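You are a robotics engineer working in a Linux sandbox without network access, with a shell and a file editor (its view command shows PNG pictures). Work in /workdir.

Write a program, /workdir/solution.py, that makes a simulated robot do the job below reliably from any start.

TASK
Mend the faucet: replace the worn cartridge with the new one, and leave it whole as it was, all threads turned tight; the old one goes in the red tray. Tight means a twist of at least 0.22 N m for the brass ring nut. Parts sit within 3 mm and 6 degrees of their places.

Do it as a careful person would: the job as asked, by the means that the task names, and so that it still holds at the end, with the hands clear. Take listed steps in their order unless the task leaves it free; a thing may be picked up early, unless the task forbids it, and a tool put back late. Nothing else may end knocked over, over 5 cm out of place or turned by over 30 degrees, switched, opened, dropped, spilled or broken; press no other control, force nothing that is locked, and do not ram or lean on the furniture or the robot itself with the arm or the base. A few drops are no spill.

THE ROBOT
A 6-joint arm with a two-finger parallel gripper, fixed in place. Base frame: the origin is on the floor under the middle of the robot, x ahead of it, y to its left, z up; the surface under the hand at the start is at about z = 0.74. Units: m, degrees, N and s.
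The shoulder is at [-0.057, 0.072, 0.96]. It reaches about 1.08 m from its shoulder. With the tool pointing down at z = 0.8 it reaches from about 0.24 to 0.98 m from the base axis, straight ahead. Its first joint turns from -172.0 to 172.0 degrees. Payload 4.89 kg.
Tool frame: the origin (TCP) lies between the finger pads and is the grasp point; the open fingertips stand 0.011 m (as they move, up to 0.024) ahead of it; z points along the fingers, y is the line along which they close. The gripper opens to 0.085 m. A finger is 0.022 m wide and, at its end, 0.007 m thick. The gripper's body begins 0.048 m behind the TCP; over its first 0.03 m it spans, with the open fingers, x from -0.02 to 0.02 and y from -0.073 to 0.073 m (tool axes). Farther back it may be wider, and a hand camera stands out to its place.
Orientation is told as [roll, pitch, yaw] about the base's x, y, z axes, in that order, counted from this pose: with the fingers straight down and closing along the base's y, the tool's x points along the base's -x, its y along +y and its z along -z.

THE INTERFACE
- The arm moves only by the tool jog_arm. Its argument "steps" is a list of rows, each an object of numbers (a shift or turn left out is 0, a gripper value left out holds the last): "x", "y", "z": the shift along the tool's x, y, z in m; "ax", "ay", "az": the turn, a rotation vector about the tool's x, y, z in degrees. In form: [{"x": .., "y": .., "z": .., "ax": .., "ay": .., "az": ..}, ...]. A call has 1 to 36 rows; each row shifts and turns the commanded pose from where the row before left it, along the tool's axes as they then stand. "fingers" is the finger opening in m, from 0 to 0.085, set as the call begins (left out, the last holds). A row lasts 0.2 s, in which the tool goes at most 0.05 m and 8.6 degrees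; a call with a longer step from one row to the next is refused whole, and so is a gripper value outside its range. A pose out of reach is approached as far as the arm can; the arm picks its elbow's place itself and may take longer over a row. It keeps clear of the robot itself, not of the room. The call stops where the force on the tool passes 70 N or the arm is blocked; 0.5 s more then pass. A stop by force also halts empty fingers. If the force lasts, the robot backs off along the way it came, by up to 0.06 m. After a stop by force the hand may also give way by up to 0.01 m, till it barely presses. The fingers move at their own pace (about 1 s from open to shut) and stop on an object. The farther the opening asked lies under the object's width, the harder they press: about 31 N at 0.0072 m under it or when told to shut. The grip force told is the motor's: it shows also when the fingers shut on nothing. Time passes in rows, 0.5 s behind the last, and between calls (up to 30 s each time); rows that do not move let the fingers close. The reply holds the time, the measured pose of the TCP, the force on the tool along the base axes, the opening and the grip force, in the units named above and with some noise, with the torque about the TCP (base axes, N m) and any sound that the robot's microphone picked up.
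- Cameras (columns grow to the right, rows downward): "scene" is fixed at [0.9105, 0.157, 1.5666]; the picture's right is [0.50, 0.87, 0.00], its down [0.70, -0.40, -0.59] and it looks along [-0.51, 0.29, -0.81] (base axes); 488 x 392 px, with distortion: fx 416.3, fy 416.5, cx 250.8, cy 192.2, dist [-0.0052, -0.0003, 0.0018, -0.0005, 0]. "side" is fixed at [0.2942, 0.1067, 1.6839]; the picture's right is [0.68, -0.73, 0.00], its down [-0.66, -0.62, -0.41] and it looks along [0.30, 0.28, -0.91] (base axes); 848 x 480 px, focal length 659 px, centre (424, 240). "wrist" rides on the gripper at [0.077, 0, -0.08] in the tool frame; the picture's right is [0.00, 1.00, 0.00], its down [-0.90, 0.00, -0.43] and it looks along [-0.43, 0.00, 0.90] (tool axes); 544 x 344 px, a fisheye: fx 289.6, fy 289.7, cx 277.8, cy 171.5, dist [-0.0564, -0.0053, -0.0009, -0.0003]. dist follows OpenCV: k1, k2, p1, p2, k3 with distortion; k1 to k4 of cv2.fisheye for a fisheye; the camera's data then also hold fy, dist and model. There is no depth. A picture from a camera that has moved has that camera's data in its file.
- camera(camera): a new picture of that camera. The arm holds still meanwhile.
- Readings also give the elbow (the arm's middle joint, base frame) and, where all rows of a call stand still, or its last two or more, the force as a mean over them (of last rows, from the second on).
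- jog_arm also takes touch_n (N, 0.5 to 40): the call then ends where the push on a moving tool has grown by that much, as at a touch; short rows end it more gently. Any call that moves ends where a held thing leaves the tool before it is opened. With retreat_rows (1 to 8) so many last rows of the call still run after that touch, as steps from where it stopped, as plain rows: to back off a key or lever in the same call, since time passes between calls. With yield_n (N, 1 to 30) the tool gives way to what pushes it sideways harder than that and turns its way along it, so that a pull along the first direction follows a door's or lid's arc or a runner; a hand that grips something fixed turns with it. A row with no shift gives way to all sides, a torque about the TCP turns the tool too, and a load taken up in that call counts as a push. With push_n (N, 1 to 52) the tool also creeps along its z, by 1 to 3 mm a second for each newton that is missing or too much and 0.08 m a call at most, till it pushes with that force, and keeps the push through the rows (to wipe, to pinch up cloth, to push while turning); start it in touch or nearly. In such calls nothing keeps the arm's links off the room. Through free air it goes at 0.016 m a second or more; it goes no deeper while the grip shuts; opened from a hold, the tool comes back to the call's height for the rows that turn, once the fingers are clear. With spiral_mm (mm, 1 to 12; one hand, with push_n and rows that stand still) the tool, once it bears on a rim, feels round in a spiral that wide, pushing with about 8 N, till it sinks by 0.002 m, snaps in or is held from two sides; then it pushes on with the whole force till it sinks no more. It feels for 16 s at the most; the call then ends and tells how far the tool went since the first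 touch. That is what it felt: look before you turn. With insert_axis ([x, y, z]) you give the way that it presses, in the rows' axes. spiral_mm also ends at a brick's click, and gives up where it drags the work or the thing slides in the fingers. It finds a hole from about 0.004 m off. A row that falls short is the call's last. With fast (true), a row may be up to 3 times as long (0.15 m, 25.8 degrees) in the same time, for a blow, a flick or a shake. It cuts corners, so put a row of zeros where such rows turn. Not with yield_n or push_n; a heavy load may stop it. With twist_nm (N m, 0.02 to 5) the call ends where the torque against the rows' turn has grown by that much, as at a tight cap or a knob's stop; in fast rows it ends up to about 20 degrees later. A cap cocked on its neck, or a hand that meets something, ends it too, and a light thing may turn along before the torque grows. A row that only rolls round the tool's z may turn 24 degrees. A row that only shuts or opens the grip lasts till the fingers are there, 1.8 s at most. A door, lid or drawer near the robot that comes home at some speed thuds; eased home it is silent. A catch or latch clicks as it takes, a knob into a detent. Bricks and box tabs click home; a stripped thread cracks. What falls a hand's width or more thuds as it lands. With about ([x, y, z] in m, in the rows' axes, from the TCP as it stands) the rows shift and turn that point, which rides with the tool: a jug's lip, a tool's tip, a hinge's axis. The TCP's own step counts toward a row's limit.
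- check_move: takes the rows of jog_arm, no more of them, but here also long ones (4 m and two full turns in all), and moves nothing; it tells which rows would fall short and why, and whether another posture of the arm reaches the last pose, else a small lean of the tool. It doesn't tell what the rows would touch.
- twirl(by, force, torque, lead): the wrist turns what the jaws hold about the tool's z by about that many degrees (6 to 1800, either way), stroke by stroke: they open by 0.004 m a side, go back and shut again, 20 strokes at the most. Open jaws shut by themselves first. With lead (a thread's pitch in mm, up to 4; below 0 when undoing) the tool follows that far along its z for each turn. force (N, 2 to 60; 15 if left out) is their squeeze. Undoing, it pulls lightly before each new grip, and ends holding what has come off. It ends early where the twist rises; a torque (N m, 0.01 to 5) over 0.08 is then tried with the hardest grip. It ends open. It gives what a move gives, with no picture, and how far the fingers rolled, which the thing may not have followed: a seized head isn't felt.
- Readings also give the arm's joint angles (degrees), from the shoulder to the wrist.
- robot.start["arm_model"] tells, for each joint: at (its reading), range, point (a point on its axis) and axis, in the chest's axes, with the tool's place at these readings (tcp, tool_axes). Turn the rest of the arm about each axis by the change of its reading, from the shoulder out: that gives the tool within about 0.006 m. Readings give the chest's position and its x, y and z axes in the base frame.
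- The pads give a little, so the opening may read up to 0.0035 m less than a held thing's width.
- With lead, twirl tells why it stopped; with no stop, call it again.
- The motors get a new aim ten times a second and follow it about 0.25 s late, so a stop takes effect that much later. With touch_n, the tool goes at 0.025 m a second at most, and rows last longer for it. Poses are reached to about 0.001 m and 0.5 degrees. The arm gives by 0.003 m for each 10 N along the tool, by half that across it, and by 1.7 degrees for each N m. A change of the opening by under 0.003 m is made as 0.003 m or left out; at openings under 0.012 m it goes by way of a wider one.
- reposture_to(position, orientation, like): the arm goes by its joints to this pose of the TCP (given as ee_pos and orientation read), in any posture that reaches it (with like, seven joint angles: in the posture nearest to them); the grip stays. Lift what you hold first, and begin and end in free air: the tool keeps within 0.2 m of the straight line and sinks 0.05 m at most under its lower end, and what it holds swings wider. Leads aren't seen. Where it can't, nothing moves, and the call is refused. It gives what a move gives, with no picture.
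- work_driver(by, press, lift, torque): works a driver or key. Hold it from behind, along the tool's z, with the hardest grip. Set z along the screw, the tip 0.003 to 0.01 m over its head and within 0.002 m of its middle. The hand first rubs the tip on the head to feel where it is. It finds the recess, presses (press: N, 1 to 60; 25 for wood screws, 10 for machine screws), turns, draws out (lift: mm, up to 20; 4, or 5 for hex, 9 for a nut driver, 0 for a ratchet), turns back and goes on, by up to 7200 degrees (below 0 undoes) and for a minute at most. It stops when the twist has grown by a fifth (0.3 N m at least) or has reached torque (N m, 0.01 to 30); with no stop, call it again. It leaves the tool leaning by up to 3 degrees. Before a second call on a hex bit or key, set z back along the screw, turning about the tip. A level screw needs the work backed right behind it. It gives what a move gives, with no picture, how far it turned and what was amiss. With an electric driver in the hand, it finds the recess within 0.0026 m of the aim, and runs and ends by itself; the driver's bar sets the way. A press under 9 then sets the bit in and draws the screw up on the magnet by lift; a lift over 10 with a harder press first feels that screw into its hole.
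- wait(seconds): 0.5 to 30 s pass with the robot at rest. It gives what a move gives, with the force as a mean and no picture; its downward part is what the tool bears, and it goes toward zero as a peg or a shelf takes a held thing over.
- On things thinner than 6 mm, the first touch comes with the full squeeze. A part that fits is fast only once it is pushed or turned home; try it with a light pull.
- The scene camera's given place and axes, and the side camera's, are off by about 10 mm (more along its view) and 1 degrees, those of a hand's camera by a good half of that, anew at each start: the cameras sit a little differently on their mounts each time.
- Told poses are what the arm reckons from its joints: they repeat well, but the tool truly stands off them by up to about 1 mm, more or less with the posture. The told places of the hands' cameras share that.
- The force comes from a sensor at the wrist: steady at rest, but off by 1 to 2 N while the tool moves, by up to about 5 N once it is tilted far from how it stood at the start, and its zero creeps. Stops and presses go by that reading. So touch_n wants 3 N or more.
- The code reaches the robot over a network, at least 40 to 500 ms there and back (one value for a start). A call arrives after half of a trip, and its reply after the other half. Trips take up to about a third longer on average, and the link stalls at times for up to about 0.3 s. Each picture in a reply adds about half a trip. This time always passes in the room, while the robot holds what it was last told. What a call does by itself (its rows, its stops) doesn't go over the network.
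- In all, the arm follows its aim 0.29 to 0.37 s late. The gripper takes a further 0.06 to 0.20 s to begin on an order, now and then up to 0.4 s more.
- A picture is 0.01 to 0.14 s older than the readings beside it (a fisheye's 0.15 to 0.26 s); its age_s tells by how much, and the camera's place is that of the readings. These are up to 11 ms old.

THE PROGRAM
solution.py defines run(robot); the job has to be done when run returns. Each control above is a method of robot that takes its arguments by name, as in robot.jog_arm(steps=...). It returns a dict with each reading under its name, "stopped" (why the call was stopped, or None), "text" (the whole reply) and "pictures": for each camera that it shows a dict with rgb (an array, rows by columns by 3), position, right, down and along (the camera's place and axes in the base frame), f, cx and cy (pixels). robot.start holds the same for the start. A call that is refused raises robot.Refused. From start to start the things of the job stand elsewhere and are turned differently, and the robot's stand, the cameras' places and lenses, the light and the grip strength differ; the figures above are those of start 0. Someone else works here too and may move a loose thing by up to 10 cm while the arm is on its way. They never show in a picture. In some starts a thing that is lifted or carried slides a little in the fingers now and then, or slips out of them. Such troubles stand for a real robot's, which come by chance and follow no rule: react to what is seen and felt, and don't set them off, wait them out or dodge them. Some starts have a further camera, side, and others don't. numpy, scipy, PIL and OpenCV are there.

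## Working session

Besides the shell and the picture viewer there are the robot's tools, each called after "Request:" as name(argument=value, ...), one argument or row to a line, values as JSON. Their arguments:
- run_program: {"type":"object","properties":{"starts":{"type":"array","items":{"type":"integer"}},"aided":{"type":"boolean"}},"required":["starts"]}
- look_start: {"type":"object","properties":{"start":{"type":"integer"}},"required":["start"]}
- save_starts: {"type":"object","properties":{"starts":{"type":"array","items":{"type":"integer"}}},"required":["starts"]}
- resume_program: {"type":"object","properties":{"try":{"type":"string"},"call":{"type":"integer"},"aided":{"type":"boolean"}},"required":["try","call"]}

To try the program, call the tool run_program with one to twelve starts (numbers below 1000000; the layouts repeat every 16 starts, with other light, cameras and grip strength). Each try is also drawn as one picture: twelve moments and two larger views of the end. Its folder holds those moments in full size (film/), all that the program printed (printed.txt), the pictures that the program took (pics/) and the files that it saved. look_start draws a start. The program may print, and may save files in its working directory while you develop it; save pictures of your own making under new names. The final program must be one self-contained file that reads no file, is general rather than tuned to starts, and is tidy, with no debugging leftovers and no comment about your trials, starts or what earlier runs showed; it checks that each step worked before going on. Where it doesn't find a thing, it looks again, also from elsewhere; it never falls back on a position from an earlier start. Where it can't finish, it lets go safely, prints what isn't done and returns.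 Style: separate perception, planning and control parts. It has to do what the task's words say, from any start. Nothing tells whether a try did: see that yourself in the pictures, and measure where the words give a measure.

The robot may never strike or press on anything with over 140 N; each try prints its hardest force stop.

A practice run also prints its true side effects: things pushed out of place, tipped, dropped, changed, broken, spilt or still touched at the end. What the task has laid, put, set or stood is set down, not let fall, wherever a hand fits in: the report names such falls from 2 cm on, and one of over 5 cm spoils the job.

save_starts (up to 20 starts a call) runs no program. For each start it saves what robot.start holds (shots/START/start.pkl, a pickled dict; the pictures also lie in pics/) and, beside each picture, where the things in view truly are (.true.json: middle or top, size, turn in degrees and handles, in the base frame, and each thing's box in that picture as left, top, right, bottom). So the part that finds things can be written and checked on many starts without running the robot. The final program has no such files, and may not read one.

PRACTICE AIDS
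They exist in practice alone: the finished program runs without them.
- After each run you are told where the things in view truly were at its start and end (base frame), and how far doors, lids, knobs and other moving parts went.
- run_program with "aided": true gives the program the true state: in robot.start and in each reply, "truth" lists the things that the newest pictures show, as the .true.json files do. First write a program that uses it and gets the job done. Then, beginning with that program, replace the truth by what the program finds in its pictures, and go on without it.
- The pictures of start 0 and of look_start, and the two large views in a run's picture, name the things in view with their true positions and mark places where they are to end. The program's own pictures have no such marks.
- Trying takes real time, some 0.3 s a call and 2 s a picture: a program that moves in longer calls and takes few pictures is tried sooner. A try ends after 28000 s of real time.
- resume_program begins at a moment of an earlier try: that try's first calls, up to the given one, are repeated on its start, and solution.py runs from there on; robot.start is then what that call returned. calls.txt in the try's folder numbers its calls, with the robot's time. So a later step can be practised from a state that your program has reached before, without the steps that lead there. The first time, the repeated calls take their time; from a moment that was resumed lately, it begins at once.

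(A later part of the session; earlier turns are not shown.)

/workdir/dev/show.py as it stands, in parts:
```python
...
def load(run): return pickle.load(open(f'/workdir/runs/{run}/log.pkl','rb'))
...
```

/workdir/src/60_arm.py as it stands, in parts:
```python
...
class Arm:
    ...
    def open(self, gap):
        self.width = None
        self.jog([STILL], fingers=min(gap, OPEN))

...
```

```bash
cd /workdir && cat src/70_job.py dev/tail.py; cat mk.sh dev/v.sh
```

```text
# ---------------------------------------------------------------- the job

TRIES = 6
TIGHT = 0.4
# Views of the table around the faucet: offset of the aim in x and y, distance, yaw and pitch.
SURVEY = ((-0.08, -0.08, 0.30, 0, 20), (0.0, -0.05, 0.36, 0, 0), (-0.05, -0.05, 0.33, 45, 0), (-0.02, -0.03, 0.33, 90, -10),
          (0.0, -0.05, 0.33, 135, 0), (0.0, -0.05, 0.33, 180, 0), (-0.05, -0.08, 0.30, 180, 20), (-0.05, -0.08, 0.30, 90, 20))


class Job:
    def __init__(self, robot):
        self.robot, self.arm = robot, Arm(robot)
        self.lever, self.dome, self.nut, self.worn, self.new = self.parts = faucet_parts()
        self.mount, self.scene = np.zeros(6), None
        self.held = self.load = None

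    # ---- looking

    def look(self):
        view = View(self.robot.camera(camera="wrist")["pictures"]["wrist"], self.mount)
        hand = self.arm.hand
        view.hide_hand(hand, self.arm.gap)
        if self.held:
            view.hide(hand.position + self.load @ hand.axes.T)
        view.faucet = self.scene and self.scene.faucet
        return view

    def look_from_above(self, point, yaws, height=0.0):
        views = []
        for yaw in yaws:
            self.travel(hovering(point, yaw, self.scene, self.scene.obstacles(), height))
            views.append(self.look())
        return views

    def spot_faucet(self):
        """A rough pose of the faucet, seen from the height at which the hand starts."""
        z = self.arm.hand.position[2]
        cameras = [name for name in self.robot.start["pictures"] if name != "wrist"]
        places = likely_places([View(self.robot.camera(camera=name)["pictures"][name]) for name in cameras])
        places += [at_height(SHOULDER + 0.72 * heading(angle), TABLE_GUESS) for angle in (40, 20, 60, 0, -20)]
        for place in places:
            views = []
            for yaw in (60, 120):
                self.arm.move(aimed_at(place, 0.42, yaw).at(z))
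                views.append(self.look())
            faucet = find_faucet(views, place, 0.22)
            if faucet.score > WELL_SEEN:
                yield faucet

    def survey(self):
        """Calibrates the camera and maps the faucet, the tray, the new cartridge and the free table."""
        for rough in self.spot_faucet():
            views = []
            for x, y, distance, yaw, pitch in SURVEY:
                self.arm.move(aimed_at(at_height(rough.position + (x, y, 0), TABLE_GUESS + 0.02), distance, yaw, pitch))
                views.append(self.look())
            self.arm.move(Hand(self.arm.hand.position, 90).at(self.robot.start["ee_pos"][2]))
            mount, z, agreeing = calibrate(views, rough.position + (-0.05, -0.05, 0))
            faucet = find_faucet(views[1::2], at_height(rough.position, z), 0.05)
            faucet = fit_outline(WHOLE, faucet, views, (3, 3, 1, 0.05, 0.05, 2))
            if agreeing > 100 and faucet.score > 1.25 * WELL_SEEN:
                break
        else:
            raise Trouble("the faucet was not found")
        self.mount, faucet = mount, Pose(faucet.position, turn("z", faucet.yaw))
        table = Table(views, faucet)
        tray = find_tray(views[::2], table) or find_tray(views[1::2], table)
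        if not tray:
            raise Trouble("the red tray was not found")
        self.scene = Scene(table, faucet, tray, self.parts)
        table.map_out(self.scene.things())
        for view in views:
            view.faucet = faucet
        self.new.pose = find_part(self.new, self.scene, views[1::2], faucet.position, 0.35)
        if not self.new.pose:
            self.new.pose = Pose(faucet.position - (0.15, 0, 0))
            self.locate(self.new)
        table.map_out(self.scene.things())

    def inspect(self, part):
        """Looks closely at where the part should be and takes its pose; returns the views if it is there."""
        middle = part.pose.place(part.shape.middle)
        yaws = (-90, 0, 90, 180) if part is self.new and not part.seated else (0, 90)
        yaws = sorted((easy_yaw(middle) - 45 + yaw for yaw in yaws), key=lambda yaw: yaw * np.sign(easy_yaw(middle) - self.arm.hand.yaw))
        views = self.look_from_above(middle, yaws)
        if part.seated:
            pose = fit_outline(part.shape, part.pose, views, (2, 2, 1.5, 0.2, 0.2, 2), reaches=(3, 2, 2))
        else:
            pose = find_part(part, self.scene, views[:2], middle, 0.03)
            if pose and part.shape is CARTRIDGE:
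                pose = turn_cartridge(pose, views)
        if not pose or pose.score < WELL_SEEN:
            return None
        part.pose = pose
        return views

    def locate(self, part):
        """Finds the part: where it was last, else around there, else anywhere on the table."""
        last = part.pose.position
        for radius, height, yaws in ((0.14, 0.22, (0, 90)), (0.14, 0.2, (180, -45)), (0.35, 0.3, (45, 135)), (0.35, 0.3, (0, 90, 180))):
            views = self.inspect(part)
            if views:
                return views
            part.seated = False
            middle = last if radius < 0.3 else self.scene.faucet.position - (0.05, 0.05, 0)
            part.pose = find_part(part, self.scene, self.look_from_above(middle, yaws, height), middle, radius) or part.pose
        views = self.inspect(part)
        if not views:
            raise Trouble(f"the {part.name} was not found")
        return views

    # ---- handling

    def travel(self, goal):
        """Up, across and down to the goal, clear of everything known."""
        arm = self.arm
        boxes = hand_boxes(arm.gap, self.load if self.held else None)
        z = route_height(arm.hand, goal, boxes, self.scene, self.scene.obstacles(without=self.held))
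        pace = 0.025 if self.held else 0.04
        for stop in (arm.hand.at(z), goal.at(z), goal):
            if np.linalg.norm(stop.position - arm.hand.position) > 0.003 or abs(stop.yaw - arm.hand.yaw) > 2:
                if not arm.move(stop, pace):
                    raise Mishap("the hand was stopped on its way")

    def reach(self, part, final_yaw=None):
        """Brings the open fingers round the part, after a last look at it."""
        views = self.locate(part)
        grip, gap = choose_grip(part, self.scene, final_yaw)
        self.travel(hovering(grip.position, grip.yaw, self.scene, self.scene.obstacles()))
        if self.arm.hand.position[2] > grip.position[2] + 0.05 and self.arm.lower(grip.raised(0.04), 0.005):
            raise Mishap(f"something is in the way of the {part.name}")
        view = self.look()
        now = fit_outline(part.shape, part.pose, [view], STANDING, reaches=(4, 3, 2))
        if now.score < 0.8 * WELL_SEEN or apart(now.position, part.pose.position) > 0.003:
            raise Mishap(f"the {part.name} has moved")
        if not part.seated:
            part.pose = fit_outline(part.shape, part.pose, views + [view], STANDING, reaches=(2, 2, 2))
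        grip = Hand(part.pose.place(part.hold * UP), grip.yaw if part.round else
                    part.pose.yaw + min(part.grips, key=lambda option: abs(wrap(part.pose.yaw + option - grip.yaw))))
        grip.yaw = self.arm.hand.yaw + wrap(grip.yaw - self.arm.hand.yaw)
        self.arm.open(gap)
        if self.arm.lower(grip, 0.004):
            raise Mishap(f"something is in the way of the {part.name}")
        self.arm.align(grip)

    def take(self, part, final_yaw=None):
        """Grips the part and draws it clear of where it stands."""
        self.reach(part, final_yaw)
        arm, grip = self.arm, self.arm.hand
        if part is self.nut and apart(part.pose.position, self.scene.faucet.position) < 0.012:
            self.unscrew()
        arm.close(part.width)
        self.held, part.seated = part, False
        self.grip_yaw = arm.hand.yaw - part.pose.yaw
        upright = Pose(grip.position - part.hold * UP, turn("z", grip.yaw - self.grip_yaw))
        self.load = (upright.place(part.shape.points) - grip.position) @ grip.axes
        if not arm.move(arm.hand.raised(0.015), 0.003, touch_n=25):
            raise Mishap(f"the {part.name} is stuck")

    def unscrew(self):
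        for _ in range(5):
            self.arm.twirl(-1500, torque=1.0)
            if self.arm.told("come off"):
                return
        raise Trouble("the nut does not come off")

    def release(self, pose):
        """Lets the held part go at this pose and draws the hand up."""
        part, self.held = self.held, None
        part.pose = pose
        self.arm.open(part.width + 0.02)
        self.arm.move(self.arm.hand.raised(0.04), 0.02)
        self.arm.open(OPEN)

    def set_down(self, goal):
        """Lowers the held part until it stands, with the hand at about `goal`, and lets it go."""
        part, arm = self.held, self.arm
        for _ in range(2):
            if not arm.lower(goal.raised(0.014), 0.005):
                break
        else:
            return False
        arm.lower(goal.raised(-0.005))
        self.release(Pose(goal.position - part.hold * UP, turn("z", arm.hand.yaw - self.grip_yaw)))
        return True

    def park(self):
        """Puts the held part on a free piece of the table."""
        part = self.held
        for _ in range(TRIES):
            goal = parking_place(part, self.load, self.arm.hand.yaw, self.scene)
            self.travel(goal.raised(CARTRIDGE.high[2] + MARGIN))
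            spot = Pose(goal.position - part.hold * UP, turn("z", goal.yaw - self.grip_yaw))
            if self.is_bare(spot.place(part.shape.points * (1.3, 1.3, 0))) and self.set_down(goal):
                return
            self.scene.clutter.append(spot.place(CARTRIDGE.points[::2]))
        raise Trouble(f"there is no room to put the {part.name} down")

    def is_bare(self, points):
        view = self.look()
        patch = view.silhouette(points) & view.usable
        return (patch & ~view.colours["wood"]).sum() <= 0.12 * patch.sum()

    def put_in_tray(self):
        for rise in np.linspace(0.11, 0.2, TRIES):
            goal = Hand(self.scene.tray.position + (TRAY_FLOOR + self.held.hold) * UP, self.arm.hand.yaw)
            self.travel(goal.raised(rise))
            tray = find_tray([self.look()], self.scene.table)
            if tray:
                self.scene.tray = tray
                if apart(tray.position, goal.position) < 0.012 and self.set_down(goal):
                    return
        raise Trouble("the red tray was not found")

    def recover(self):
        """After a mishap: opens the hand and draws it up, so that the next try begins with a look."""
        arm = self.arm
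        if self.held:
            if arm.width:
                arm.lower(arm.hand.at(self.scene.table.z + self.held.hold - 0.005))
            self.held.pose = Pose(at_height(arm.hand.position, self.scene.floor(arm.hand.position)), turn("z", arm.hand.yaw - self.grip_yaw))
            arm.open(self.held.width + 0.02)
        elif arm.reading["grip_force"] > 10:
            arm.open(arm.gap + 0.02)
        self.held = None
        arm.move(Hand(arm.hand.position + 0.05 * UP, arm.hand.yaw), 0.02)
        arm.open(OPEN)

    def persist(self, attempt, *arguments):
        """Repeats an attempt until it tells that its aim is reached."""
        why = "it did not work"
        for _ in range(TRIES):
            try:
                if attempt(*arguments):
                    return
            except Mishap as mishap:
                why = str(mishap)
                self.recover()
        raise Trouble(why)

    # ---- the steps

    def take_off(self, part):
        if not part.seated:
            self.locate(part)
        if apart(part.pose.position, self.scene.faucet.position) < 0.08:
            self.take(part)
            self.park()
            self.locate(part)
        return apart(part.pose.position, self.scene.faucet.position) >= 0.08

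    def find_axis(self):
        """The bare brass nut shows the faucet's axis more exactly than the chrome did."""
        middle = self.scene.faucet.position
        views = self.look_from_above(middle, (180, 90, 0, -90))
        nut = fit_outline(NUT, Pose(middle + (self.nut.seat - 0.004) * UP), views, (2, 2, 2, 0.1, 0.1, 1))
        if nut.score > WELL_SEEN:
            self.scene.faucet.position = at_height(nut.position, middle[2])
            self.nut.pose, self.worn.pose = Pose(nut.position), self.scene.seat(self.worn)
        return nut.score > WELL_SEEN

    def discard(self, part):
        self.take(part)
        self.put_in_tray()
        self.locate(part)
        return self.scene.in_tray(part.pose.place(part.shape.middle))

    def put_on(self, part):
        seat = self.scene.seat(part)
        self.take(part, seat.yaw)
        goal = Hand(seat.position + part.hold * UP, easy_yaw(seat.position) + wrap(seat.yaw + self.grip_yaw - easy_yaw(seat.position)))
        self.travel(goal.raised(part.rim + MARGIN))
        if not self.arm.feel_home(goal, part.rim, part.slack, (0, 0) if part.round else (0, 5, -5, 10, -10)):
            self.park()
            return False
        self.arm.push(8)
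        self.release(seat)
        part.seated = True
        part.seated = bool(self.inspect(part))
        return part.seated

    def tighten(self):
        arm, seat = self.arm, self.scene.seat(self.nut)
        grip = Hand(seat.position + self.nut.hold * UP, easy_yaw(seat.position))
        self.travel(grip.raised(0.04))
        arm.open(self.nut.width + 0.02)
        for _ in range(4):
            arm.lower(replace(grip, yaw=arm.hand.yaw), 0.004)
            arm.twirl(1500, torque=TIGHT)
            if arm.reading["stopped"]:
                break
        arm.close(self.nut.width)
        tight = arm.resists_twist(0.3)
        arm.move(arm.hand.raised(0.04), 0.02)
        arm.open(OPEN)
        return tight

    def press_lever(self):
        """Presses the lever onto the stem with the shut fingertips, then tries it with a light pull."""
        arm, seat = self.arm, self.scene.seat(self.lever)
        grip = Hand(seat.position + self.lever.hold * UP, reachable_yaws(seat.yaw, seat.position)[0])
        self.travel(grip.raised(0.045))
        arm.jog([STILL], fingers=0.0)
        arm.lower(grip.raised(fingertip(0.0) - 0.004))
        any("snap" in arm.push(force) for force in (30, 38, 46))
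        arm.move(grip.raised(0.04), 0.01)
        arm.open(self.lever.width + 0.02)
        arm.lower(grip, 0.004)
        arm.jog([STILL] * 4)
        unloaded = arm.lift
        arm.close(self.lever.width)
        fast = arm.resists_pull(unloaded, 2.5)
        arm.open(self.lever.width + 0.02)
        arm.move(grip.raised(0.04), 0.02)
        arm.open(OPEN)
        return fast

    def steps(self):
        return [("find the parts", self.survey),
                ("take the lever off", lambda: self.persist(self.take_off, self.lever)),
                ("take the dome off", lambda: self.persist(self.take_off, self.dome)),
                ("find the faucet's axis", lambda: self.persist(self.find_axis)),
                ("unscrew the nut", lambda: self.persist(self.take_off, self.nut)),
                ("put the worn cartridge in the tray", lambda: self.persist(self.discard, self.worn)),
                ("put the new cartridge in", lambda: self.persist(self.put_on, self.new)),
                ("put the nut on", lambda: self.persist(self.put_on, self.nut)),
                ("tighten the nut", lambda: self.persist(self.tighten)),
                ("put the dome on", lambda: self.persist(self.put_on, self.dome)),
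                ("put the lever on", lambda: self.persist(self.put_on, self.lever)),
                ("press the lever home", lambda: self.persist(self.press_lever))]

    def withdraw(self):
        """Puts down whatever is still held and takes the hand clear."""
        try:
            if self.held:
                self.park()
        except (Trouble, Mishap):
            self.recover()
        hand = self.arm.hand
        self.arm.move(Hand(hand.position, hand.yaw).at(self.robot.start["ee_pos"][2]))


def run(robot):
    job = Job(robot)
    steps = job.steps()
    for done, (name, step) in enumerate(steps):
        try:
            step()
        except (Trouble, Mishap, robot.Refused) as trouble:
            print(f"Could not {name}: {trouble}. Not done: {', '.join(left for left, _ in steps[done:])}.")
            break
    else:
        print("The faucet is mended, and the worn cartridge is in the red tray.")
    job.withdraw()


# ======== development wrapper (not part of the final program)
import pickle, time, traceback, functools
np.set_printoptions(precision=4, suppress=True, linewidth=200)
_run = run
_LOG = []; _S = dict(depth=0, truth={}, job=None, last=None)
_N = {"lever": "chrome lever", "dome": "chrome dome cover", "nut": "brass ring nut", "worn cartridge": "worn cartridge", "new cartridge": "new cartridge"}
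def _p(*a): print(f"{_S['last']['t']:5.0f}", '  ' * _S['depth'], *a)
def _truth(part):
    t = _S['truth'].get(_N[part.name])
    if not t: return ''
    c = np.array(t['centre'], float); y = t.get('yaw', 0)
    if part.name == 'lever': c -= 0.03 * heading(y)
    if 'cartr' in part.name: c -= 0.001 * heading(y - 90)
    c[2] = t['foot_top_z'][0]
    return f"ERR {np.round((part.pose.position - c) * 1000, 1)} yaw {wrap(part.pose.yaw - y):.1f} truetilt {t.get('tilt')}"
def _fmt(x):
    if isinstance(x, Pose): return f"Pose({x.position} yaw {x.yaw:.1f} tilt {x.tilt:.1f} sc {x.score:.2f})"
    if isinstance(x, Hand): return f"Hand({x.position} yaw {x.yaw:.1f} p {x.pitch:.0f})"
    if isinstance(x, Part): return x.name
    if isinstance(x, (list, tuple)) and x and isinstance(x[0], View): return f"{len(x)} views"
    if isinstance(x, tuple): return '(' + ', '.join(map(_fmt, x)) + ')'
    if isinstance(x, (Scene, Job, Arm, Table, Shape)): return ''
    if isinstance(x, np.ndarray) and x.size > 6: return 'arr'
    if isinstance(x, float): return f"{x:.4g}"
    if callable(x): return getattr(x, '__name__', 'f')
    return str(x)[:60].replace('\n', ' ')
def _wrap(f, enter=False):
    @functools.wraps(f)
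    def g(*a, **k):
        args = ' '.join(s for s in map(_fmt, a) if s)
        if enter: _p('>', f.__name__, args, f"[call {_S['calls']}]"); _S['depth'] += 1
        t = time.process_time()
        try: r = f(*a, **k)
        except Exception as e:
            if enter: _S['depth'] -= 1
            _p('!', f.__name__, type(e).__name__, e); raise
        if enter: _S['depth'] -= 1
        extra = ''
        if f.__name__ in ('inspect', 'reach'): extra = _fmt(a[1].pose) + ' ' + _truth(a[1])
        if f.__name__ in ('find_axis', 'survey'): extra = _fmt(a[0].scene.faucet) + _fmt(a[0].new.pose) + str(a[0].mount)
        if f.__name__ in ('lower', 'push', 'align'): extra = f"at {a[0].hand.position} F {a[0].lift}"; r_ = r
        if f.__name__ == 'lower' and not r: return r
        _p('<' if enter else '-', f.__name__, '' if enter else args, '=>', _fmt(r) if f.__name__ != 'push' else '', extra, f"cpu {time.process_time() - t:.0f}" if time.process_time() - t > 3 and not enter else '')
        return r
    return g
for _n in ('find_faucet', 'find_tray', 'find_part', 'calibrate', 'choose_grip', 'parking_place', 'turn_cartridge'):
    if _n in globals(): globals()[_n] = _wrap(globals()[_n])
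for _n in ('inspect', 'reach', 'is_bare', 'set_down', 'recover'):
    if hasattr(Job, _n): setattr(Job, _n, _wrap(getattr(Job, _n)))
for _n in ('survey', 'take_off', 'find_axis', 'discard', 'put_on', 'tighten', 'press_lever', 'stand_up', 'final_look'):
    if hasattr(Job, _n): setattr(Job, _n, _wrap(getattr(Job, _n), True))
for _n in ('lower', 'push', 'feel_home', 'resists_twist', 'resists_pull'):
    setattr(Arm, _n, _wrap(getattr(Arm, _n)))
class _Robot:
    def __init__(s, r): s.r = r; s.start = r.start; s.Refused = r.Refused; _S['last'] = r.start; _S['calls'] = 0
    def __getattr__(s, name):
        def call(**k):
            _S['calls'] += 1
            d = getattr(s.r, name)(**k)
            if name == 'camera':
                for t in d.get('truth') or []:
                    o = _S['truth'].get(t['name']); j = _S['job']
                    c = lambda t: np.array(t.get('centre') or t.get('top'))
                    if o and 'tube' not in t['name'] and apart(c(o), c(t)) > 0.004 and not (j and j.held and _N[j.held.name] == t['name']):
                        _p('TRUE moved', t['name'], c(o), '->', c(t), 'yaw', t.get('yaw'), 'tilt', t.get('tilt'))
                    _S['truth'][t['name']] = t
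                _LOG.append((f"{_S['calls']}", dict(_S['last'], **d)))
                return d
            _S['last'] = d
            ex = [l for l in d['text'].split('\n') if not l.startswith(('t:', 'ee_pos', 'orientation', 'ft_', 'finger_gap', 'grip_force', 'joint angles', 'elbow', 'chest', 'joints allow', 'mean force', 'stops so far'))]
            ex = [l.replace('; the commanded pose is now the measured one', '') for l in ex]
            if ex and not (len(ex) == 1 and 'touch' in ex[0] and 'stopped' in ex[0]): _p('    *', name, ' | '.join(ex)[:250], 'z', d['ee_pos'][2], 'gap', d['finger_gap'], 'Tz', d['ft_torque'][2])
            return d
        return call
_init = Job.__init__
def _i(self, robot): _init(self, robot); _S['job'] = self
Job.__init__ = _i
def run(robot):
    try: _run(_Robot(robot))
    except Exception: traceback.print_exc(); print(traceback.format_exc())
    j = _S['job']
    try: pickle.dump(dict(log=_LOG, mount=j.mount, faucet=j.scene and (j.scene.faucet.position, j.scene.faucet.yaw)), open('log.pkl', 'wb'))
    except Exception as e: print('no log', e)
#!/bin/bash
cd /workdir
if [ "$1" = final ]; then cat src/*.py > solution.py; else cat src/*.py dev/tail.py > solution.py; fi
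python -c "import ast;ast.parse(open('solution.py').read())" && python -c "import solution" && wc -l solution.py
#!/bin/bash
# compact view of a run's prints
sed -E -e 's/; the commanded pose now lies[^z]* z / z /' -e 's/the force on the tool changed by as much as was asked/touch/' -e 's/ +/ /g' -e 's/Hand\(|Pose\(/(/g' -e 's/ p 0\)/)/g' -e 's/ tilt 0\.[0-9]//g' -e 's/ truetilt 0//' -e 's/=> None//' -e 's/2 views //g' /workdir/runs/$1/printed.txt | grep -v -E "\* jog_arm stopped in row [0-9]+: touch" | cut -c1-${2:-190}
```

View /workdir/start0/pics/000_side.png

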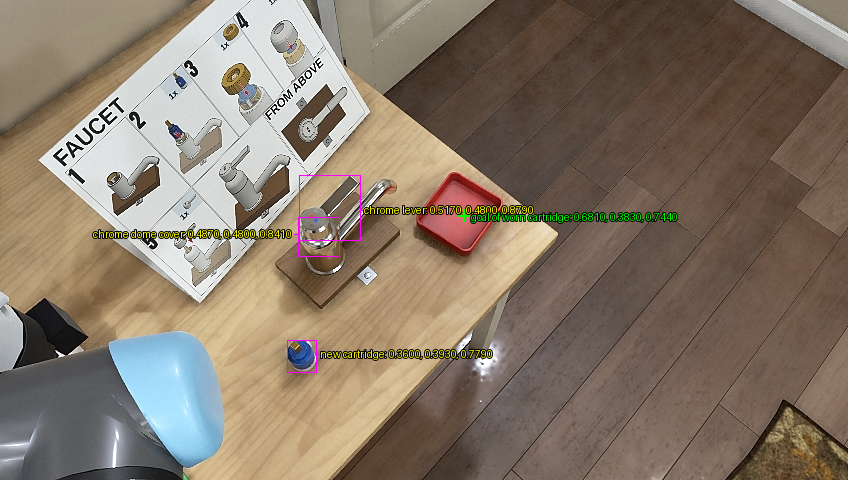

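```bash
cd /workdir && ls runs | tail -30 && dev/v.sh 015_start4 170 | head -150
```

```text
002_start0
003_start0
004_start0
005_start0
006_start0
007_start0
008_start0
009_start0
010_start0
011_start1
012_start2
012_start5
013_start5
014_start5
015_start1
015_start3
015_start4
 0 > survey [call 0]
 6 - find_faucet [0.6173 0.4592 0.74 ] 0.22 => ([0.6326 0.5751 0.7313] yaw 0.3 sc 0.35) cpu 11
 44 - calibrate 8 views [0.5826 0.5251 0.7313] => ([-0.0013 0.0045 -0.0009 -0.0053 -0.0111 -0.0013], 0.7393, 3720) cpu 7
 44 - find_faucet 4 views [0.6326 0.5751 0.7393] 0.05 => ([0.6369 0.5803 0.7406] yaw -0.0 sc 0.47) 
 44 - find_tray 4 views => ([0.8103 0.4739 0.7406] yaw 138.1 sc 0.29) 
 44 - find_part new cartridge 4 views [0.637 0.5803 0.7406] 0.35 => ([0.4459 0.4639 0.7404] yaw -1.1 sc 0.45) cpu 4
 44 < survey  ([0.637 0.5803 0.7406] yaw 0.1 sc 0.00)([0.4459 0.4639 0.7404] yaw -1.1 sc 0.45)[-0.0013 0.0045 -0.0009 -0.0053 -0.0111 -0.0013] 
 44 > take_off lever [call 23]
 68 - inspect lever => ([0.6377 0.5804 0.8604] yaw 0.2 sc 0.65) ERR [ 0.7 0.4 -0.6] yaw 0.2 
 68 - choose_grip lever None => (([0.6377 0.5804 0.8864] yaw 0.2), 0.06) 
 73 - reach lever None  ([0.6377 0.5804 0.8604] yaw 0.2 sc 0.65) ERR [ 0.7 0.4 -0.6] yaw 0.2 
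 78 * jog_arm heard: pop z 0.9016 gap 0.04 Tz -0.01
 78 - parking_place lever arr 0 => ([0.587 0.4503 0.7667] yaw 0.0) 
 83 - is_bare arr => True 
 91 - lower ([0.587 0.4503 0.7617] yaw 0.0) => True at [0.5873 0.4499 0.7652] F 0.7 
 96 - set_down ([0.587 0.4503 0.7667] yaw 0.0) => True 
 103 - find_part lever [0.587 0.4503 0.7577] 0.03 => ([0.5876 0.4499 0.7402] yaw 0.8 sc 0.43) 
 103 - inspect lever => ([0.5876 0.4499 0.7402] yaw 0.8 sc 0.43) ERR [ 0.6 -0.1 0.2] yaw 0.8 
 103 < take_off => True 
 103 > take_off dome [call 49]
 112 - inspect dome => ([0.6374 0.5804 0.826 ] yaw -0.0 sc 0.44) ERR [0.4 0.4 0. ] yaw -0.0 
 112 - choose_grip dome None => (([0.6374 0.5804 0.852 ] yaw 15.0), 0.073) 
 123 - reach dome None  ([0.6374 0.5804 0.826 ] yaw -0.0 sc 0.44) ERR [0.4 0.4 0. ] yaw -0.0 
 127 - parking_place dome arr 15.3 => ([0.497 0.5503 0.7668] yaw 15.3) 
 133 - is_bare arr => True 
 141 - lower ([0.497 0.5503 0.7618] yaw 15.3) => True at [0.497 0.551 0.7659] F 0.3 
 145 - set_down ([0.497 0.5503 0.7668] yaw 15.3) => True 
 152 - find_part dome [0.497 0.5503 0.7563] 0.03 => ([0.4965 0.5512 0.7404] yaw 0.0 sc 0.43) 
 152 - inspect dome => ([0.4965 0.5512 0.7404] yaw 0.0 sc 0.43) ERR [0.5 0.2 0.4] yaw 0.0 
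 152 < take_off => True 
 152 > find_axis [call 78]
 170 < find_axis => True ([0.6374 0.5802 0.7406] yaw 0.1 sc 0.00)([0.4459 0.4639 0.7404] yaw -1.1 sc 0.45)[-0.0013 0.0045 -0.0009 -0.0053 -0.0111 -0.0013] 
 170 > take_off nut [call 88]
 178 - inspect nut => ([0.6375 0.5801 0.8269] yaw -0.0 sc 0.46) ERR [ 0.5 0.1 -1.1] yaw -0.0 
 178 - choose_grip nut None => (([0.6375 0.5801 0.8509] yaw 30.0), 0.066) 
 188 - reach nut None  ([0.6375 0.5801 0.8269] yaw -0.0 sc 0.46) ERR [ 0.5 0.1 -1.1] yaw -0.0 
 261 * twirl fingers rolled: -880.0 | strokes: 6 z 0.854 gap 0.0695 Tz 0.01
 335 * twirl fingers rolled: -720.0 | strokes: 5 z 0.8601 gap 0.0689 Tz 0.01
 389 * twirl fingers rolled: -540.0 | strokes: 4 | stopped: it has come off its thread and is still held z 0.8717 gap 0.0473 Tz -0.01
 393 - parking_place nut arr 189 => ([0.5074 0.6502 0.7648] yaw 189.0) 
 398 - is_bare arr => True 
 405 - lower ([0.5074 0.6502 0.7598] yaw 189.0) => True at [0.5079 0.65 0.7735] F 1.4 
 410 - set_down ([0.5074 0.6502 0.7648] yaw 189.0) => True 
 419 - find_part nut [0.5074 0.6502 0.7488] 0.03 => ([0.506 0.6499 0.7399] yaw 1.2 sc 0.67) 
 419 - inspect nut => ([0.506 0.6499 0.7399] yaw 1.2 sc 0.67) ERR [-0. -0.1 -0.1] yaw 92.2 
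 419 < take_off => True 
 419 > discard worn cartridge [call 118]
 428 - inspect worn cartridge => ([0.6375 0.5802 0.798 ] yaw -0.1 sc 0.46) ERR [ 0.5 0.2 -1. ] yaw -0.1 
 428 - choose_grip worn cartridge None => (([0.6375 0.5802 0.877 ] yaw -0.1), 0.029) 
 436 - lower ([0.6375 0.5802 0.877 ] yaw -0.1) 0.004 => True at [0.6373 0.5795 0.8646] F 0.4 
 436 ! reach Mishap something is in the way of the worn cartridge
 436 ! discard Mishap something is in the way of the worn cartridge
 441 - recover  
 441 > discard worn cartridge [call 131]
 448 - inspect worn cartridge => ([0.6372 0.5801 0.798 ] yaw -0.7 sc 0.47) ERR [ 0.2 0.1 -1. ] yaw 0.3 
 448 - choose_grip worn cartridge None => (([0.6372 0.5801 0.877 ] yaw -0.7), 0.029) 
 456 - lower ([0.6372 0.5801 0.877 ] yaw -0.7) 0.004 => True at [0.6379 0.5792 0.864 ] F 0.3 
 456 ! reach Mishap something is in the way of the worn cartridge
 456 ! discard Mishap something is in the way of the worn cartridge
 461 - recover  
 461 > discard worn cartridge [call 143]
 468 - inspect worn cartridge => ([0.6374 0.5802 0.7982] yaw -1.7 sc 0.47) ERR [ 0.3 0.2 -0.8] yaw 0.3 
 468 - choose_grip worn cartridge None => (([0.6374 0.5802 0.8772] yaw -1.7), 0.029) 
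 481 - reach worn cartridge None  ([0.6374 0.5802 0.7982] yaw -1.7 sc 0.47) ERR [ 0.3 0.2 -0.8] yaw 0.3 
 482 ! discard Mishap the fingers did not close on the part
 487 - recover  
 487 > discard worn cartridge [call 159]
 497 - inspect worn cartridge => ([0.6379 0.5807 0.7979] yaw -2.0 sc 0.47) ERR [ 0.9 0.7 -1.1] yaw -0.0 
 497 - choose_grip worn cartridge None => (([0.6379 0.5807 0.8769] yaw -2.0), 0.029) 
 504 - lower ([0.6379 0.5807 0.8769] yaw -2.0) 0.004 => True at [0.6382 0.5794 0.861 ] F 2.2 
 504 ! reach Mishap something is in the way of the worn cartridge
 504 ! discard Mishap something is in the way of the worn cartridge
 509 - recover  
 509 > discard worn cartridge [call 173]
 516 - inspect worn cartridge => ([0.6379 0.5797 0.798 ] yaw -1.8 sc 0.46) ERR [ 0.8 0.7 -1. ] yaw 0.2 
 516 - choose_grip worn cartridge None => (([0.6379 0.5797 0.877 ] yaw -1.8), 0.029) 
 529 - reach worn cartridge None  ([0.6379 0.5797 0.798 ] yaw -1.8 sc 0.46) ERR [ 0.8 0.7 -1. ] yaw 0.2 
 539 - find_tray 1 views => ([0.816 0.4719 0.7405] yaw 144.6 sc 0.50) 
 548 - lower ([0.8103 0.4739 0.8186] yaw -1.8) => True at [0.8109 0.4736 0.8224] F 1.1 
 553 - set_down ([0.8103 0.4739 0.8236] yaw -1.8) => True 
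 559 - find_part worn cartridge [0.8103 0.4739 0.7833] 0.03 => ([0.8111 0.4738 0.741 ] yaw -2.7 sc 0.44) 
 559 - turn_cartridge ([0.8111 0.4738 0.741 ] yaw -2.7 sc 0.44) => ([0.811 0.4738 0.7415] yaw -2.5 sc 0.46) 
 559 - inspect worn cartridge => ([0.811 0.4738 0.7415] yaw -2.5 sc 0.46) ERR [-0. 0.8 -2.5] yaw -0.5 
 559 < discard => True 
 559 > put_on new cartridge [call 200]
 574 - find_part new cartridge [0.4459 0.4639 0.7791] 0.03 => ([0.4463 0.4641 0.7403] yaw 70.3 sc 0.46) 
 574 - turn_cartridge ([0.4463 0.4641 0.7403] yaw 70.3 sc 0.46) 4 views => ([0.4462 0.4642 0.7396] yaw -19.0 sc 0.54) 
 574 - inspect new cartridge => 4 views ([0.4462 0.4642 0.7396] yaw -19.0 sc 0.54) ERR [ 0.8 0.3 -0.4] yaw 1.0 
 574 - choose_grip new cartridge 0.06763 => (([0.4462 0.4643 0.8186] yaw 71.0), 0.029) 
 589 - reach new cartridge 0.06763  ([0.4462 0.4642 0.7394] yaw -19.3 sc 0.54) ERR [ 0.8 0.3 -0.6] yaw 0.7 
 612 - feel_home ([0.6374 0.5802 0.8786] yaw 90.1) 0.038 0.007 (0, 5, -5, 10, -10) => True 
 614 - push 8 => at [0.6373 0.5805 0.8773] F 4.6 
 623 TRUE moved new cartridge [0.445 0.463 0.779] -> [0.637 0.579 0.838] yaw 0.0 tilt 0
 627 - inspect new cartridge => ([0.6374 0.5807 0.798 ] yaw 0.2 sc 0.52) ERR [ 0.4 0.7 -1. ] yaw 0.2 
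 627 < put_on => True 
 627 > put_on nut [call 234]
 636 - find_part nut [0.506 0.6499 0.7479] 0.03 => ([0.506 0.6498 0.74 ] yaw 1.2 sc 0.68) 
 636 - inspect nut => ([0.506 0.6498 0.74 ] yaw 1.2 sc 0.68) ERR [-0. -0.2 -0. ] yaw 92.2 
 636 - choose_grip nut 0.06763 => (([0.506 0.6498 0.764 ] yaw 46.2), 0.066) 
 651 - reach nut 0.06763  ([0.506 0.6499 0.7396] yaw 1.0 sc 0.68) ERR [-0. -0.1 -0.4] yaw 92.0 
 670 - lower ([0.6374 0.5802 0.8536] yaw 45.4) => True at [0.6373 0.5797 0.8566] F 0.3 
 670 - feel_home ([0.6374 0.5802 0.8566] yaw 45.4) 0.008 0.0035 (0, 0) => True 
 673 - push 8 => at [0.6372 0.5796 0.8566] F 4.2 
 682 TRUE moved brass ring nut [0.506 0.65 0.748] -> [0.637 0.58 0.84 ] yaw -92.0 tilt 0
 686 - inspect nut => ([0.6374 0.58 0.832 ] yaw 0.4 sc 0.45) ERR [ 0.4 -0. -0. ] yaw 92.4 
 686 < put_on => True 
 686 > tighten [call 268]
 766 * twirl fingers rolled: 1050.0 | strokes: 7 z 0.8528 gap 0.0704 Tz -0.02
 792 * twirl fingers rolled: 37.0 | strokes: 2 | stopped: the twist at the wrist rose to the torque asked for z 0.8563 gap 0.0708 Tz 0.0
 796 * jog_arm stopped in row 5: the torque grew by the amount asked z 0.8563 gap 0.046 Tz -0.1
 797 - resists_twist 0.3 => True 
 800 < tighten => True 
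 800 > put_on dome [call 280]
 809 - find_part dome [0.4965 0.5512 0.7559] 0.03 => ([0.4967 0.551 0.7404] yaw -0.3 sc 0.41) 
 809 - inspect dome => ([0.4967 0.551 0.7404] yaw -0.3 sc 0.41) ERR [ 0.7 -0. 0.4] yaw -0.3 
 809 - choose_grip dome 0.06763 => (([0.4967 0.551 0.7664] yaw 44.7), 0.073) 
 824 - reach dome 0.06763  ([0.4966 0.5511 0.7402] yaw -0.4 sc 0.43) ERR [0.6 0.1 0.2] yaw -0.4 
 845 - lower ([0.6374 0.5802 0.8496] yaw 45.5) => True at [0.6376 0.5795 0.8523] F 0.8 
 845 - feel_home ([0.6374 0.5802 0.8526] yaw 45.5) 0.018 0.009 (0, 0) => True 
 848 - push 8 => at [0.6376 0.5795 0.8522] F 4.5 
 856 TRUE moved chrome dome cover [0.496 0.551 0.755] -> [0.638 0.58 0.841] yaw 0.0 tilt 0
 860 - inspect dome => ([0.6382 0.5802 0.8256] yaw 0.0 sc 0.44) ERR [ 0.2 0.2 -0.4] yaw 0.0 
 860 < put_on => True 
 860 > put_on lever [call 314]
 869 - find_part lever [0.5876 0.4499 0.7572] 0.03 => ([0.5875 0.4503 0.7402] yaw 0.6 sc 0.44) 
 869 - inspect lever => ([0.5875 0.4503 0.7402] yaw 0.6 sc 0.44) ERR [0.5 0.3 0.2] yaw 0.6 
 869 - choose_grip lever 0.06763 => (([0.5875 0.4503 0.7662] yaw 0.6), 0.06) 
 886 - reach lever 0.06763  ([0.5871 0.4504 0.7398] yaw 0.4 sc 0.45) ERR [ 0.1 0.4 -0.2] yaw 0.4 
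 892 * jog_arm stopped in row 5: the held thing left the tool z 0.8824 gap 0.0187 Tz -0.01
 892 ! put_on Mishap a part slipped out of the fingers
 898 - recover  
 898 > put_on lever [call 334]
 901 TRUE moved chrome lever [0.617 0.45 0.758] -> [0.628 0.494 0.753] yaw -20.0 tilt 175
 905 - find_part lever [0.5873 0.4502 0.7576] 0.03 => ([0.6131 0.4608 0.7406] yaw 142.4 sc 0.13) 
 905 - inspect lever  ([0.5873 0.4502 0.7406] yaw 0.4 sc 0.00) ERR [-12.5 -54.1 9.6] yaw 20.4 truetilt 175 
 914 - find_part lever [0.5873 0.4502 0.7406] 0.14 => ([0.5999 0.5053 0.7406] yaw -30.4 sc 0.36) cpu 5
 928 - find_part lever [0.5999 0.5053 0.7576] 0.03 => ([0.6012 0.5039 0.7407] yaw -29.2 sc 0.27) 
 928 - inspect lever => ([0.6012 0.5039 0.7407] yaw -29.2 sc 0.27) ERR [ 1.4 -0.4 9.7] yaw -9.2 truetilt 175 
 928 - choose_grip lever 0.06763 => (([0.6012 0.5039 0.7667] yaw -29.2), 0.06) 
 935 - lower ([0.6012 0.5039 0.8067] yaw -29.2) 0.005 => True at [0.6018 0.5045 0.8235] F 0.3 
 935 ! reach Mishap something is in the way of the lever
 935 ! put_on Mishap something is in the way of the lever
 938 - recover  
 938 > put_on lever [call 354]
 946 - find_part lever [0.6012 0.5039 0.7577] 0.03 => ([0.6012 0.5041 0.7407] yaw -29.6 sc 0.28) 
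 946 - inspect lever => ([0.6012 0.5041 0.7407] yaw -29.6 sc 0.28) ERR [ 1.4 -0.1 9.7] yaw -9.6 truetilt 175 
 946 - choose_grip lever 0.06763 => (([0.6012 0.5041 0.7667] yaw -29.6), 0.06) 
 956 - lower ([0.6012 0.5041 0.8067] yaw -29.6) 0.005 => True at [0.6015 0.504 0.8233] F 0.7 
 956 ! reach Mishap something is in the way of the lever
 956 ! put_on Mishap something is in the way of the lever
```

```bash
cd /workdir && for s in 1 3; do echo == $s; dev/v.sh 015_start$s 200 | grep -E "TRUE|left the|Mishap|Trouble|Could|twirl" | head -30; done; cat dev/t_cal.py | head -40; cat dev/t_ov.py | head -50; cat dev/show.py
```

```text
== 1
 250 * twirl fingers rolled: -880.0 | strokes: 6 z 0.8566 gap 0.0685 Tz 0.01
 330 * twirl fingers rolled: -720.0 | strokes: 7 z 0.8592 gap 0.0688 Tz -0.01
 407 * twirl fingers rolled: -495.0 | strokes: 7 z 0.8623 gap 0.0705 Tz 0.0
 478 * twirl fingers rolled: -770.0 | strokes: 5 | stopped: it has come off its thread and is still held z 0.8702 gap 0.0475 Tz 0.0
 499 TRUE moved brass ring nut [0.667 0.668 0.894] -> [0.679 0.742 0.748] yaw -125.0 tilt 180
 534 ! discard Mishap the fingers did not close on the part
 553 ! reach Mishap something is in the way of the worn cartridge
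 553 ! discard Mishap something is in the way of the worn cartridge
 572 ! reach Mishap something is in the way of the worn cartridge
 572 ! discard Mishap something is in the way of the worn cartridge
 590 ! reach Mishap something is in the way of the worn cartridge
 590 ! discard Mishap something is in the way of the worn cartridge
 609 ! reach Mishap something is in the way of the worn cartridge
 609 ! discard Mishap something is in the way of the worn cartridge
 628 ! reach Mishap something is in the way of the worn cartridge
 628 ! discard Mishap something is in the way of the worn cartridge
Could not put the worn cartridge in the tray: something is in the way of the worn cartridge. Not done: put the worn cartridge in the tray, put the new cartridge in, put the nut on, tighten the nut, pu
== 3
 248 * twirl fingers rolled: -940.0 | strokes: 6 z 0.8555 gap 0.0696 Tz 0.01
 320 * twirl fingers rolled: -720.0 | strokes: 5 z 0.8616 gap 0.0687 Tz 0.01
 358 * twirl fingers rolled: -360.0 | strokes: 3 | stopped: it has come off its thread and is still held z 0.8706 gap 0.0477 Tz 0.01
 402 ! reach Mishap something is in the way of the worn cartridge
 402 ! discard Mishap something is in the way of the worn cartridge
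 422 ! discard Mishap the fingers did not close on the part
 440 ! reach Mishap something is in the way of the worn cartridge
 440 ! discard Mishap something is in the way of the worn cartridge
 459 ! discard Mishap the fingers did not close on the part
 480 ! discard Mishap the fingers did not close on the part
 500 ! discard Mishap the fingers did not close on the part
Could not put the worn cartridge in the tray: the fingers did not close on the part. Not done: put the worn cartridge in the tray, put the new cartridge in, put the nut on, tighten the nut, put the do
import sys,time,glob; sys.path.insert(0,'/workdir/dev')
from show import *
exec(''.join(open(f).read() for f in sorted(glob.glob('/workdir/src/*.py'))))
np.set_printoptions(precision=2,suppress=True,linewidth=170)
def tool_of(d): return Rotation.from_euler('xyz',d['orientation'],degrees=True).as_matrix()@np.diag([-1.,1,-1])
def mkview(d,mount=np.zeros(6)):
    v=View(d['pictures']['wrist'],mount); v.hide_hand(Hand(np.array(d['ee_pos']),*d['orientation'][::-1]),d['finger_gap']); return v
def tr(d): return {t['name']:t for t in d['truth']}
def cal(run,sel=None):
    L=load(run); F=tr(L[0][1])['chrome dome cover']['centre']
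    V=[mkview(d) for t,d in L if t=='survey']
    if sel: V=[V[i] for i in sel]
    t=time.time(); m,z,n=calibrate(V,np.array(F)+[-0.05,-0.05,0])
    print(run,sel,m[:3]*1000,np.degrees(m[3:]),round(z,4),n,round(time.time()-t,1))
    return m,z
if __name__=='__main__':
    for run in ('011_start1','012_start2','012_start5'):
        m,z=cal(run); cal(run,[0,2,4,6,7]); cal(run,[1,3,5,6]);cal(run,[0,1,2,3,4])
from t_cal import *
import os
def calc(run):
    f=f'/workdir/tmp/cal_{run}.npy'
    if not os.path.exists(f):
        m,z=cal(run); np.save(f,np.append(m,z))
    c=np.load(f); return c[:6],c[6]
NAMES=dict(lever='chrome lever',dome='chrome dome cover',nut='brass ring nut',worn='worn cartridge',new='new cartridge',tray='red tray')
SH=dict(lever=LEVER,dome=DOME,nut=NUT,worn=CARTRIDGE,new=CARTRIDGE)
def tpose(d,n):
    t=tr(d).get(NAMES[n])
    if t is None: return None
    c=np.array(t['centre'],float); y=t['yaw']
    if n=='lever': c-=0.03*heading(y)
    if n in('worn','new'): c-=0.001*heading(y-90)
    c[2]=t['foot_top_z'][0]
    return c,turn('z',y)
def overlay(v,shape,p,R,half=0.05,size=400,mid=None):
    mid=p+R@((shape.low+shape.high)/2) if mid is None else mid
    c=v.project(mid); r=half*v.focal[0]/np.linalg.norm(mid-v.position); s=size/2/r
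    M=np.array([[s,0,size/2-s*c[0]],[0,s,size/2-s*c[1]]]); im=cv2.warpAffine(v.rgb,M,(size,size),flags=cv2.INTER_CUBIC)
    P,T=shape.outline((v.position-p)@R)
    for u in v.project(p+P@R.T): cv2.circle(im,tuple(np.round((u*s+M[:,2])*8).astype(int).tolist()),9,(0,255,0),-1,cv2.LINE_AA,3)
    return im
if __name__=='__main__':
    run='012_start5'; m,z=calc(run); L=load(run); ims=[]
    def get(tag,k=0): return [d for t,d in L if t==tag][k]
    for tag,k,n,h in (('faucet',1,'lever',0.06),('survey',2,'lever',0.06),('hand_lever',0,'lever',0.04),('left_dome',0,'dome',0.04),('hand_dome',0,'dome',0.04),('survey',2,'dome',0.045),('left_nut',0,'nut',0.035),('hand_nut',0,'nut',0.035),('newview',1,'new',0.04),('newview',2,'new',0.04),('left_dome',0,'new',0.05)):
        d=get(tag,k); ims.append(overlay(mkview(d,m),SH[n],*tpose(d,n),half=h))
    d=get('survey',6); p,R=tpose(d,'dome'); ims.append(overlay(mkview(d,m),BOARD,at_height(p,0.74),R,half=0.1))
    mont(ims,4)
import pickle,sys,cv2,numpy as np
def load(run): return pickle.load(open(f'/workdir/runs/{run}/log.pkl','rb'))
def mont(ims,cols,sc=1.0,out='/workdir/tmp/m.png'):
    ims=[cv2.resize(np.ascontiguousarray(i),None,fx=sc,fy=sc,interpolation=cv2.INTER_CUBIC if sc>1 else cv2.INTER_AREA) for i in ims]
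    ims=[i if i.ndim==3 else np.dstack([i]*3) for i in ims]
    h=max(i.shape[0] for i in ims); w=max(i.shape[1] for i in ims)
    M=np.zeros((h*((len(ims)+cols-1)//cols),w*cols,3),np.uint8)
    for k,i in enumerate(ims): M[k//cols*h:k//cols*h+i.shape[0],k%cols*w:k%cols*w+i.shape[1]]=i
    cv2.imwrite(out,M[...,::-1])
```

```bash
cd /workdir && python - <<'E'
import json,glob
for s in range(16):
    f=glob.glob(f'shots/{s}/pics/*scene*.true.json')
    if not f: print(s,'none'); continue
    d=json.load(open(f[0]))
    th=d if isinstance(d,list) else d.get('things',d)
    print(s,[(t['name'][:12],t.get('centre') or t.get('top'),t.get('yaw')) for t in th if any(k in t['name'] for k in ('dome','tray','new'))])
E
ls shots | head -40; python -c "
import json;d=json.load(open('/workdir/shots/0/pics/000_scene.true.json'));print(json.dumps(d)[:3000])"
```

```text
0 [('new cartridg', [0.36, 0.393, 0.779], 92.0), ('chrome dome ', [0.487, 0.48, 0.841], 0.0), ('red tray', [0.681, 0.383, 0.744], 8.0)]
1 [('new cartridg', [0.418, 0.548, 0.779], 148.0), ('chrome dome ', [0.637, 0.63, 0.841], 0.0), ('red tray', [0.73, 0.482, 0.744], -2.0)]
2 [('new cartridg', [0.393, 0.53, 0.779], -161.0), ('chrome dome ', [0.587, 0.53, 0.841], 0.0), ('red tray', [0.742, 0.399, 0.744], -14.0)]
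3 [('new cartridg', [0.532, 0.412, 0.779], 95.0), ('chrome dome ', [0.587, 0.53, 0.841], 0.0), ('red tray', [0.764, 0.452, 0.744], -6.0)]
4 [('new cartridg', [0.445, 0.463, 0.779], -20.0), ('chrome dome ', [0.637, 0.58, 0.841], 0.0), ('red tray', [0.816, 0.471, 0.744], -35.0)]
5 [('new cartridg', [0.496, 0.393, 0.779], -29.0), ('chrome dome ', [0.637, 0.53, 0.841], 0.0), ('red tray', [0.831, 0.453, 0.744], 7.0)]
6 [('new cartridg', [0.422, 0.505, 0.779], 133.0), ('chrome dome ', [0.537, 0.53, 0.841], 0.0), ('red tray', [0.718, 0.389, 0.744], -26.0), ('red tray', [0.718, 0.389, 0.754], -26.0)]
7 [('new cartridg', [0.441, 0.679, 0.779], -67.0), ('chrome dome ', [0.587, 0.68, 0.841], 0.0), ('red tray', [0.759, 0.55, 0.744], -10.0)]
8 [('new cartridg', [0.518, 0.468, 0.779], -21.0), ('chrome dome ', [0.537, 0.63, 0.841], 0.0), ('red tray', [0.687, 0.484, 0.744], 4.0)]
9 [('new cartridg', [0.471, 0.52, 0.779], -98.0), ('chrome dome ', [0.637, 0.53, 0.841], 0.0), ('red tray', [0.831, 0.491, 0.744], -10.0)]
10 [('new cartridg', [0.355, 0.428, 0.779], 20.0), ('chrome dome ', [0.487, 0.53, 0.841], 0.0), ('red tray', [0.671, 0.43, 0.744], 14.0)]
11 [('new cartridg', [0.367, 0.423, 0.779], -51.0), ('chrome dome ', [0.487, 0.53, 0.841], 0.0), ('red tray', [0.606, 0.407, 0.744], 12.0)]
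12 [('new cartridg', [0.591, 0.563, 0.779], 3.0), ('chrome dome ', [0.687, 0.48, 0.841], 0.0), ('red tray', [0.816, 0.339, 0.744], -16.0)]
13 [('new cartridg', [0.358, 0.403, 0.779], -56.0), ('chrome dome ', [0.487, 0.53, 0.841], 0.0), ('red tray', [0.669, 0.407, 0.744], -8.0)]
14 [('new cartridg', [0.369, 0.465, 0.779], -93.0), ('chrome dome ', [0.587, 0.58, 0.841], 0.0), ('red tray', [0.776, 0.435, 0.744], 0.0)]
15 [('new cartridg', [0.422, 0.75, 0.779], -26.0), ('chrome dome ', [0.537, 0.63, 0.841], 0.0), ('red tray', [0.636, 0.501, 0.744], -9.0)]
0
1
10
11
12
13
14
15
2
3
4
5
6
7
8
9
{"time_s": 0.0, "things": [{"name": "new cartridge", "centre": [0.36, 0.393, 0.779], "size": [0.035, 0.037, 0.078], "yaw": 92.0, "tilt": 0, "foot_top_z": [0.74, 0.818], "box": [213, 172, 228, 200]}, {"name": "chrome dome cover", "centre": [0.487, 0.48, 0.841], "size": [0.053, 0.053, 0.031], "yaw": 0.0, "tilt": 0, "foot_top_z": [0.826, 0.857], "box": [269, 183, 294, 206]}, {"name": "chrome lever", "centre": [0.517, 0.48, 0.879], "size": [0.1, 0.04, 0.036], "yaw": 0.0, "tilt": 0, "foot_top_z": [0.861, 0.897], "box": [273, 172, 309, 207]}, {"name": "red tray", "top": [0.681, 0.383, 0.744], "size": [0.104, 0.094], "yaw": 8.0}, {"name": "green tube plug", "centre": [0.142, 0.497, 0.748], "size": [0.016, 0.016, 0.049], "yaw": 0.0, "tilt": 90, "foot_top_z": [0.74, 0.756], "box": [209, 119, 226, 127]}, {"name": "green tube", "centre": [0.102, 0.385, 0.744], "corners": [[0.074, 0.318, 0.743], [0.131, 0.318, 0.743], [0.142, 0.475, 0.748], [0.062, 0.475, 0.748]], "top_z": 0.748, "box": [146, 107, 210, 147]}, {"name": "green tube plug", "centre": [0.062, 0.497, 0.748], "size": [0.016, 0.016, 0.049], "yaw": 0.0, "tilt": 90, "foot_top_z": [0.74, 0.756], "box": [196, 101, 213, 109]}, {"name": "red tube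 plug", "centre": [0.009, 0.497, 0.748], "size": [0.016, 0.016, 0.049], "yaw": 0.0, "tilt": 90, "foot_top_z": [0.74, 0.756], "box": [189, 90, 204, 99]}, {"name": "red tube", "centre": [-0.031, 0.385, 0.744], "corners": [[-0.056, 0.321, 0.743], [0.002, 0.324, 0.743], [0.009, 0.475, 0.748], [-0.071, 0.475, 0.748]], "top_z": 0.748, "box": [130, 81, 190, 116]}, {"name": "red tube plug", "centre": [-0.071, 0.497, 0.748], "size": [0.016, 0.016, 0.049], "yaw": 0.0, "tilt": 90, "foot_top_z": [0.74, 0.756], "box": [177, 76, 193, 84]}]}
```

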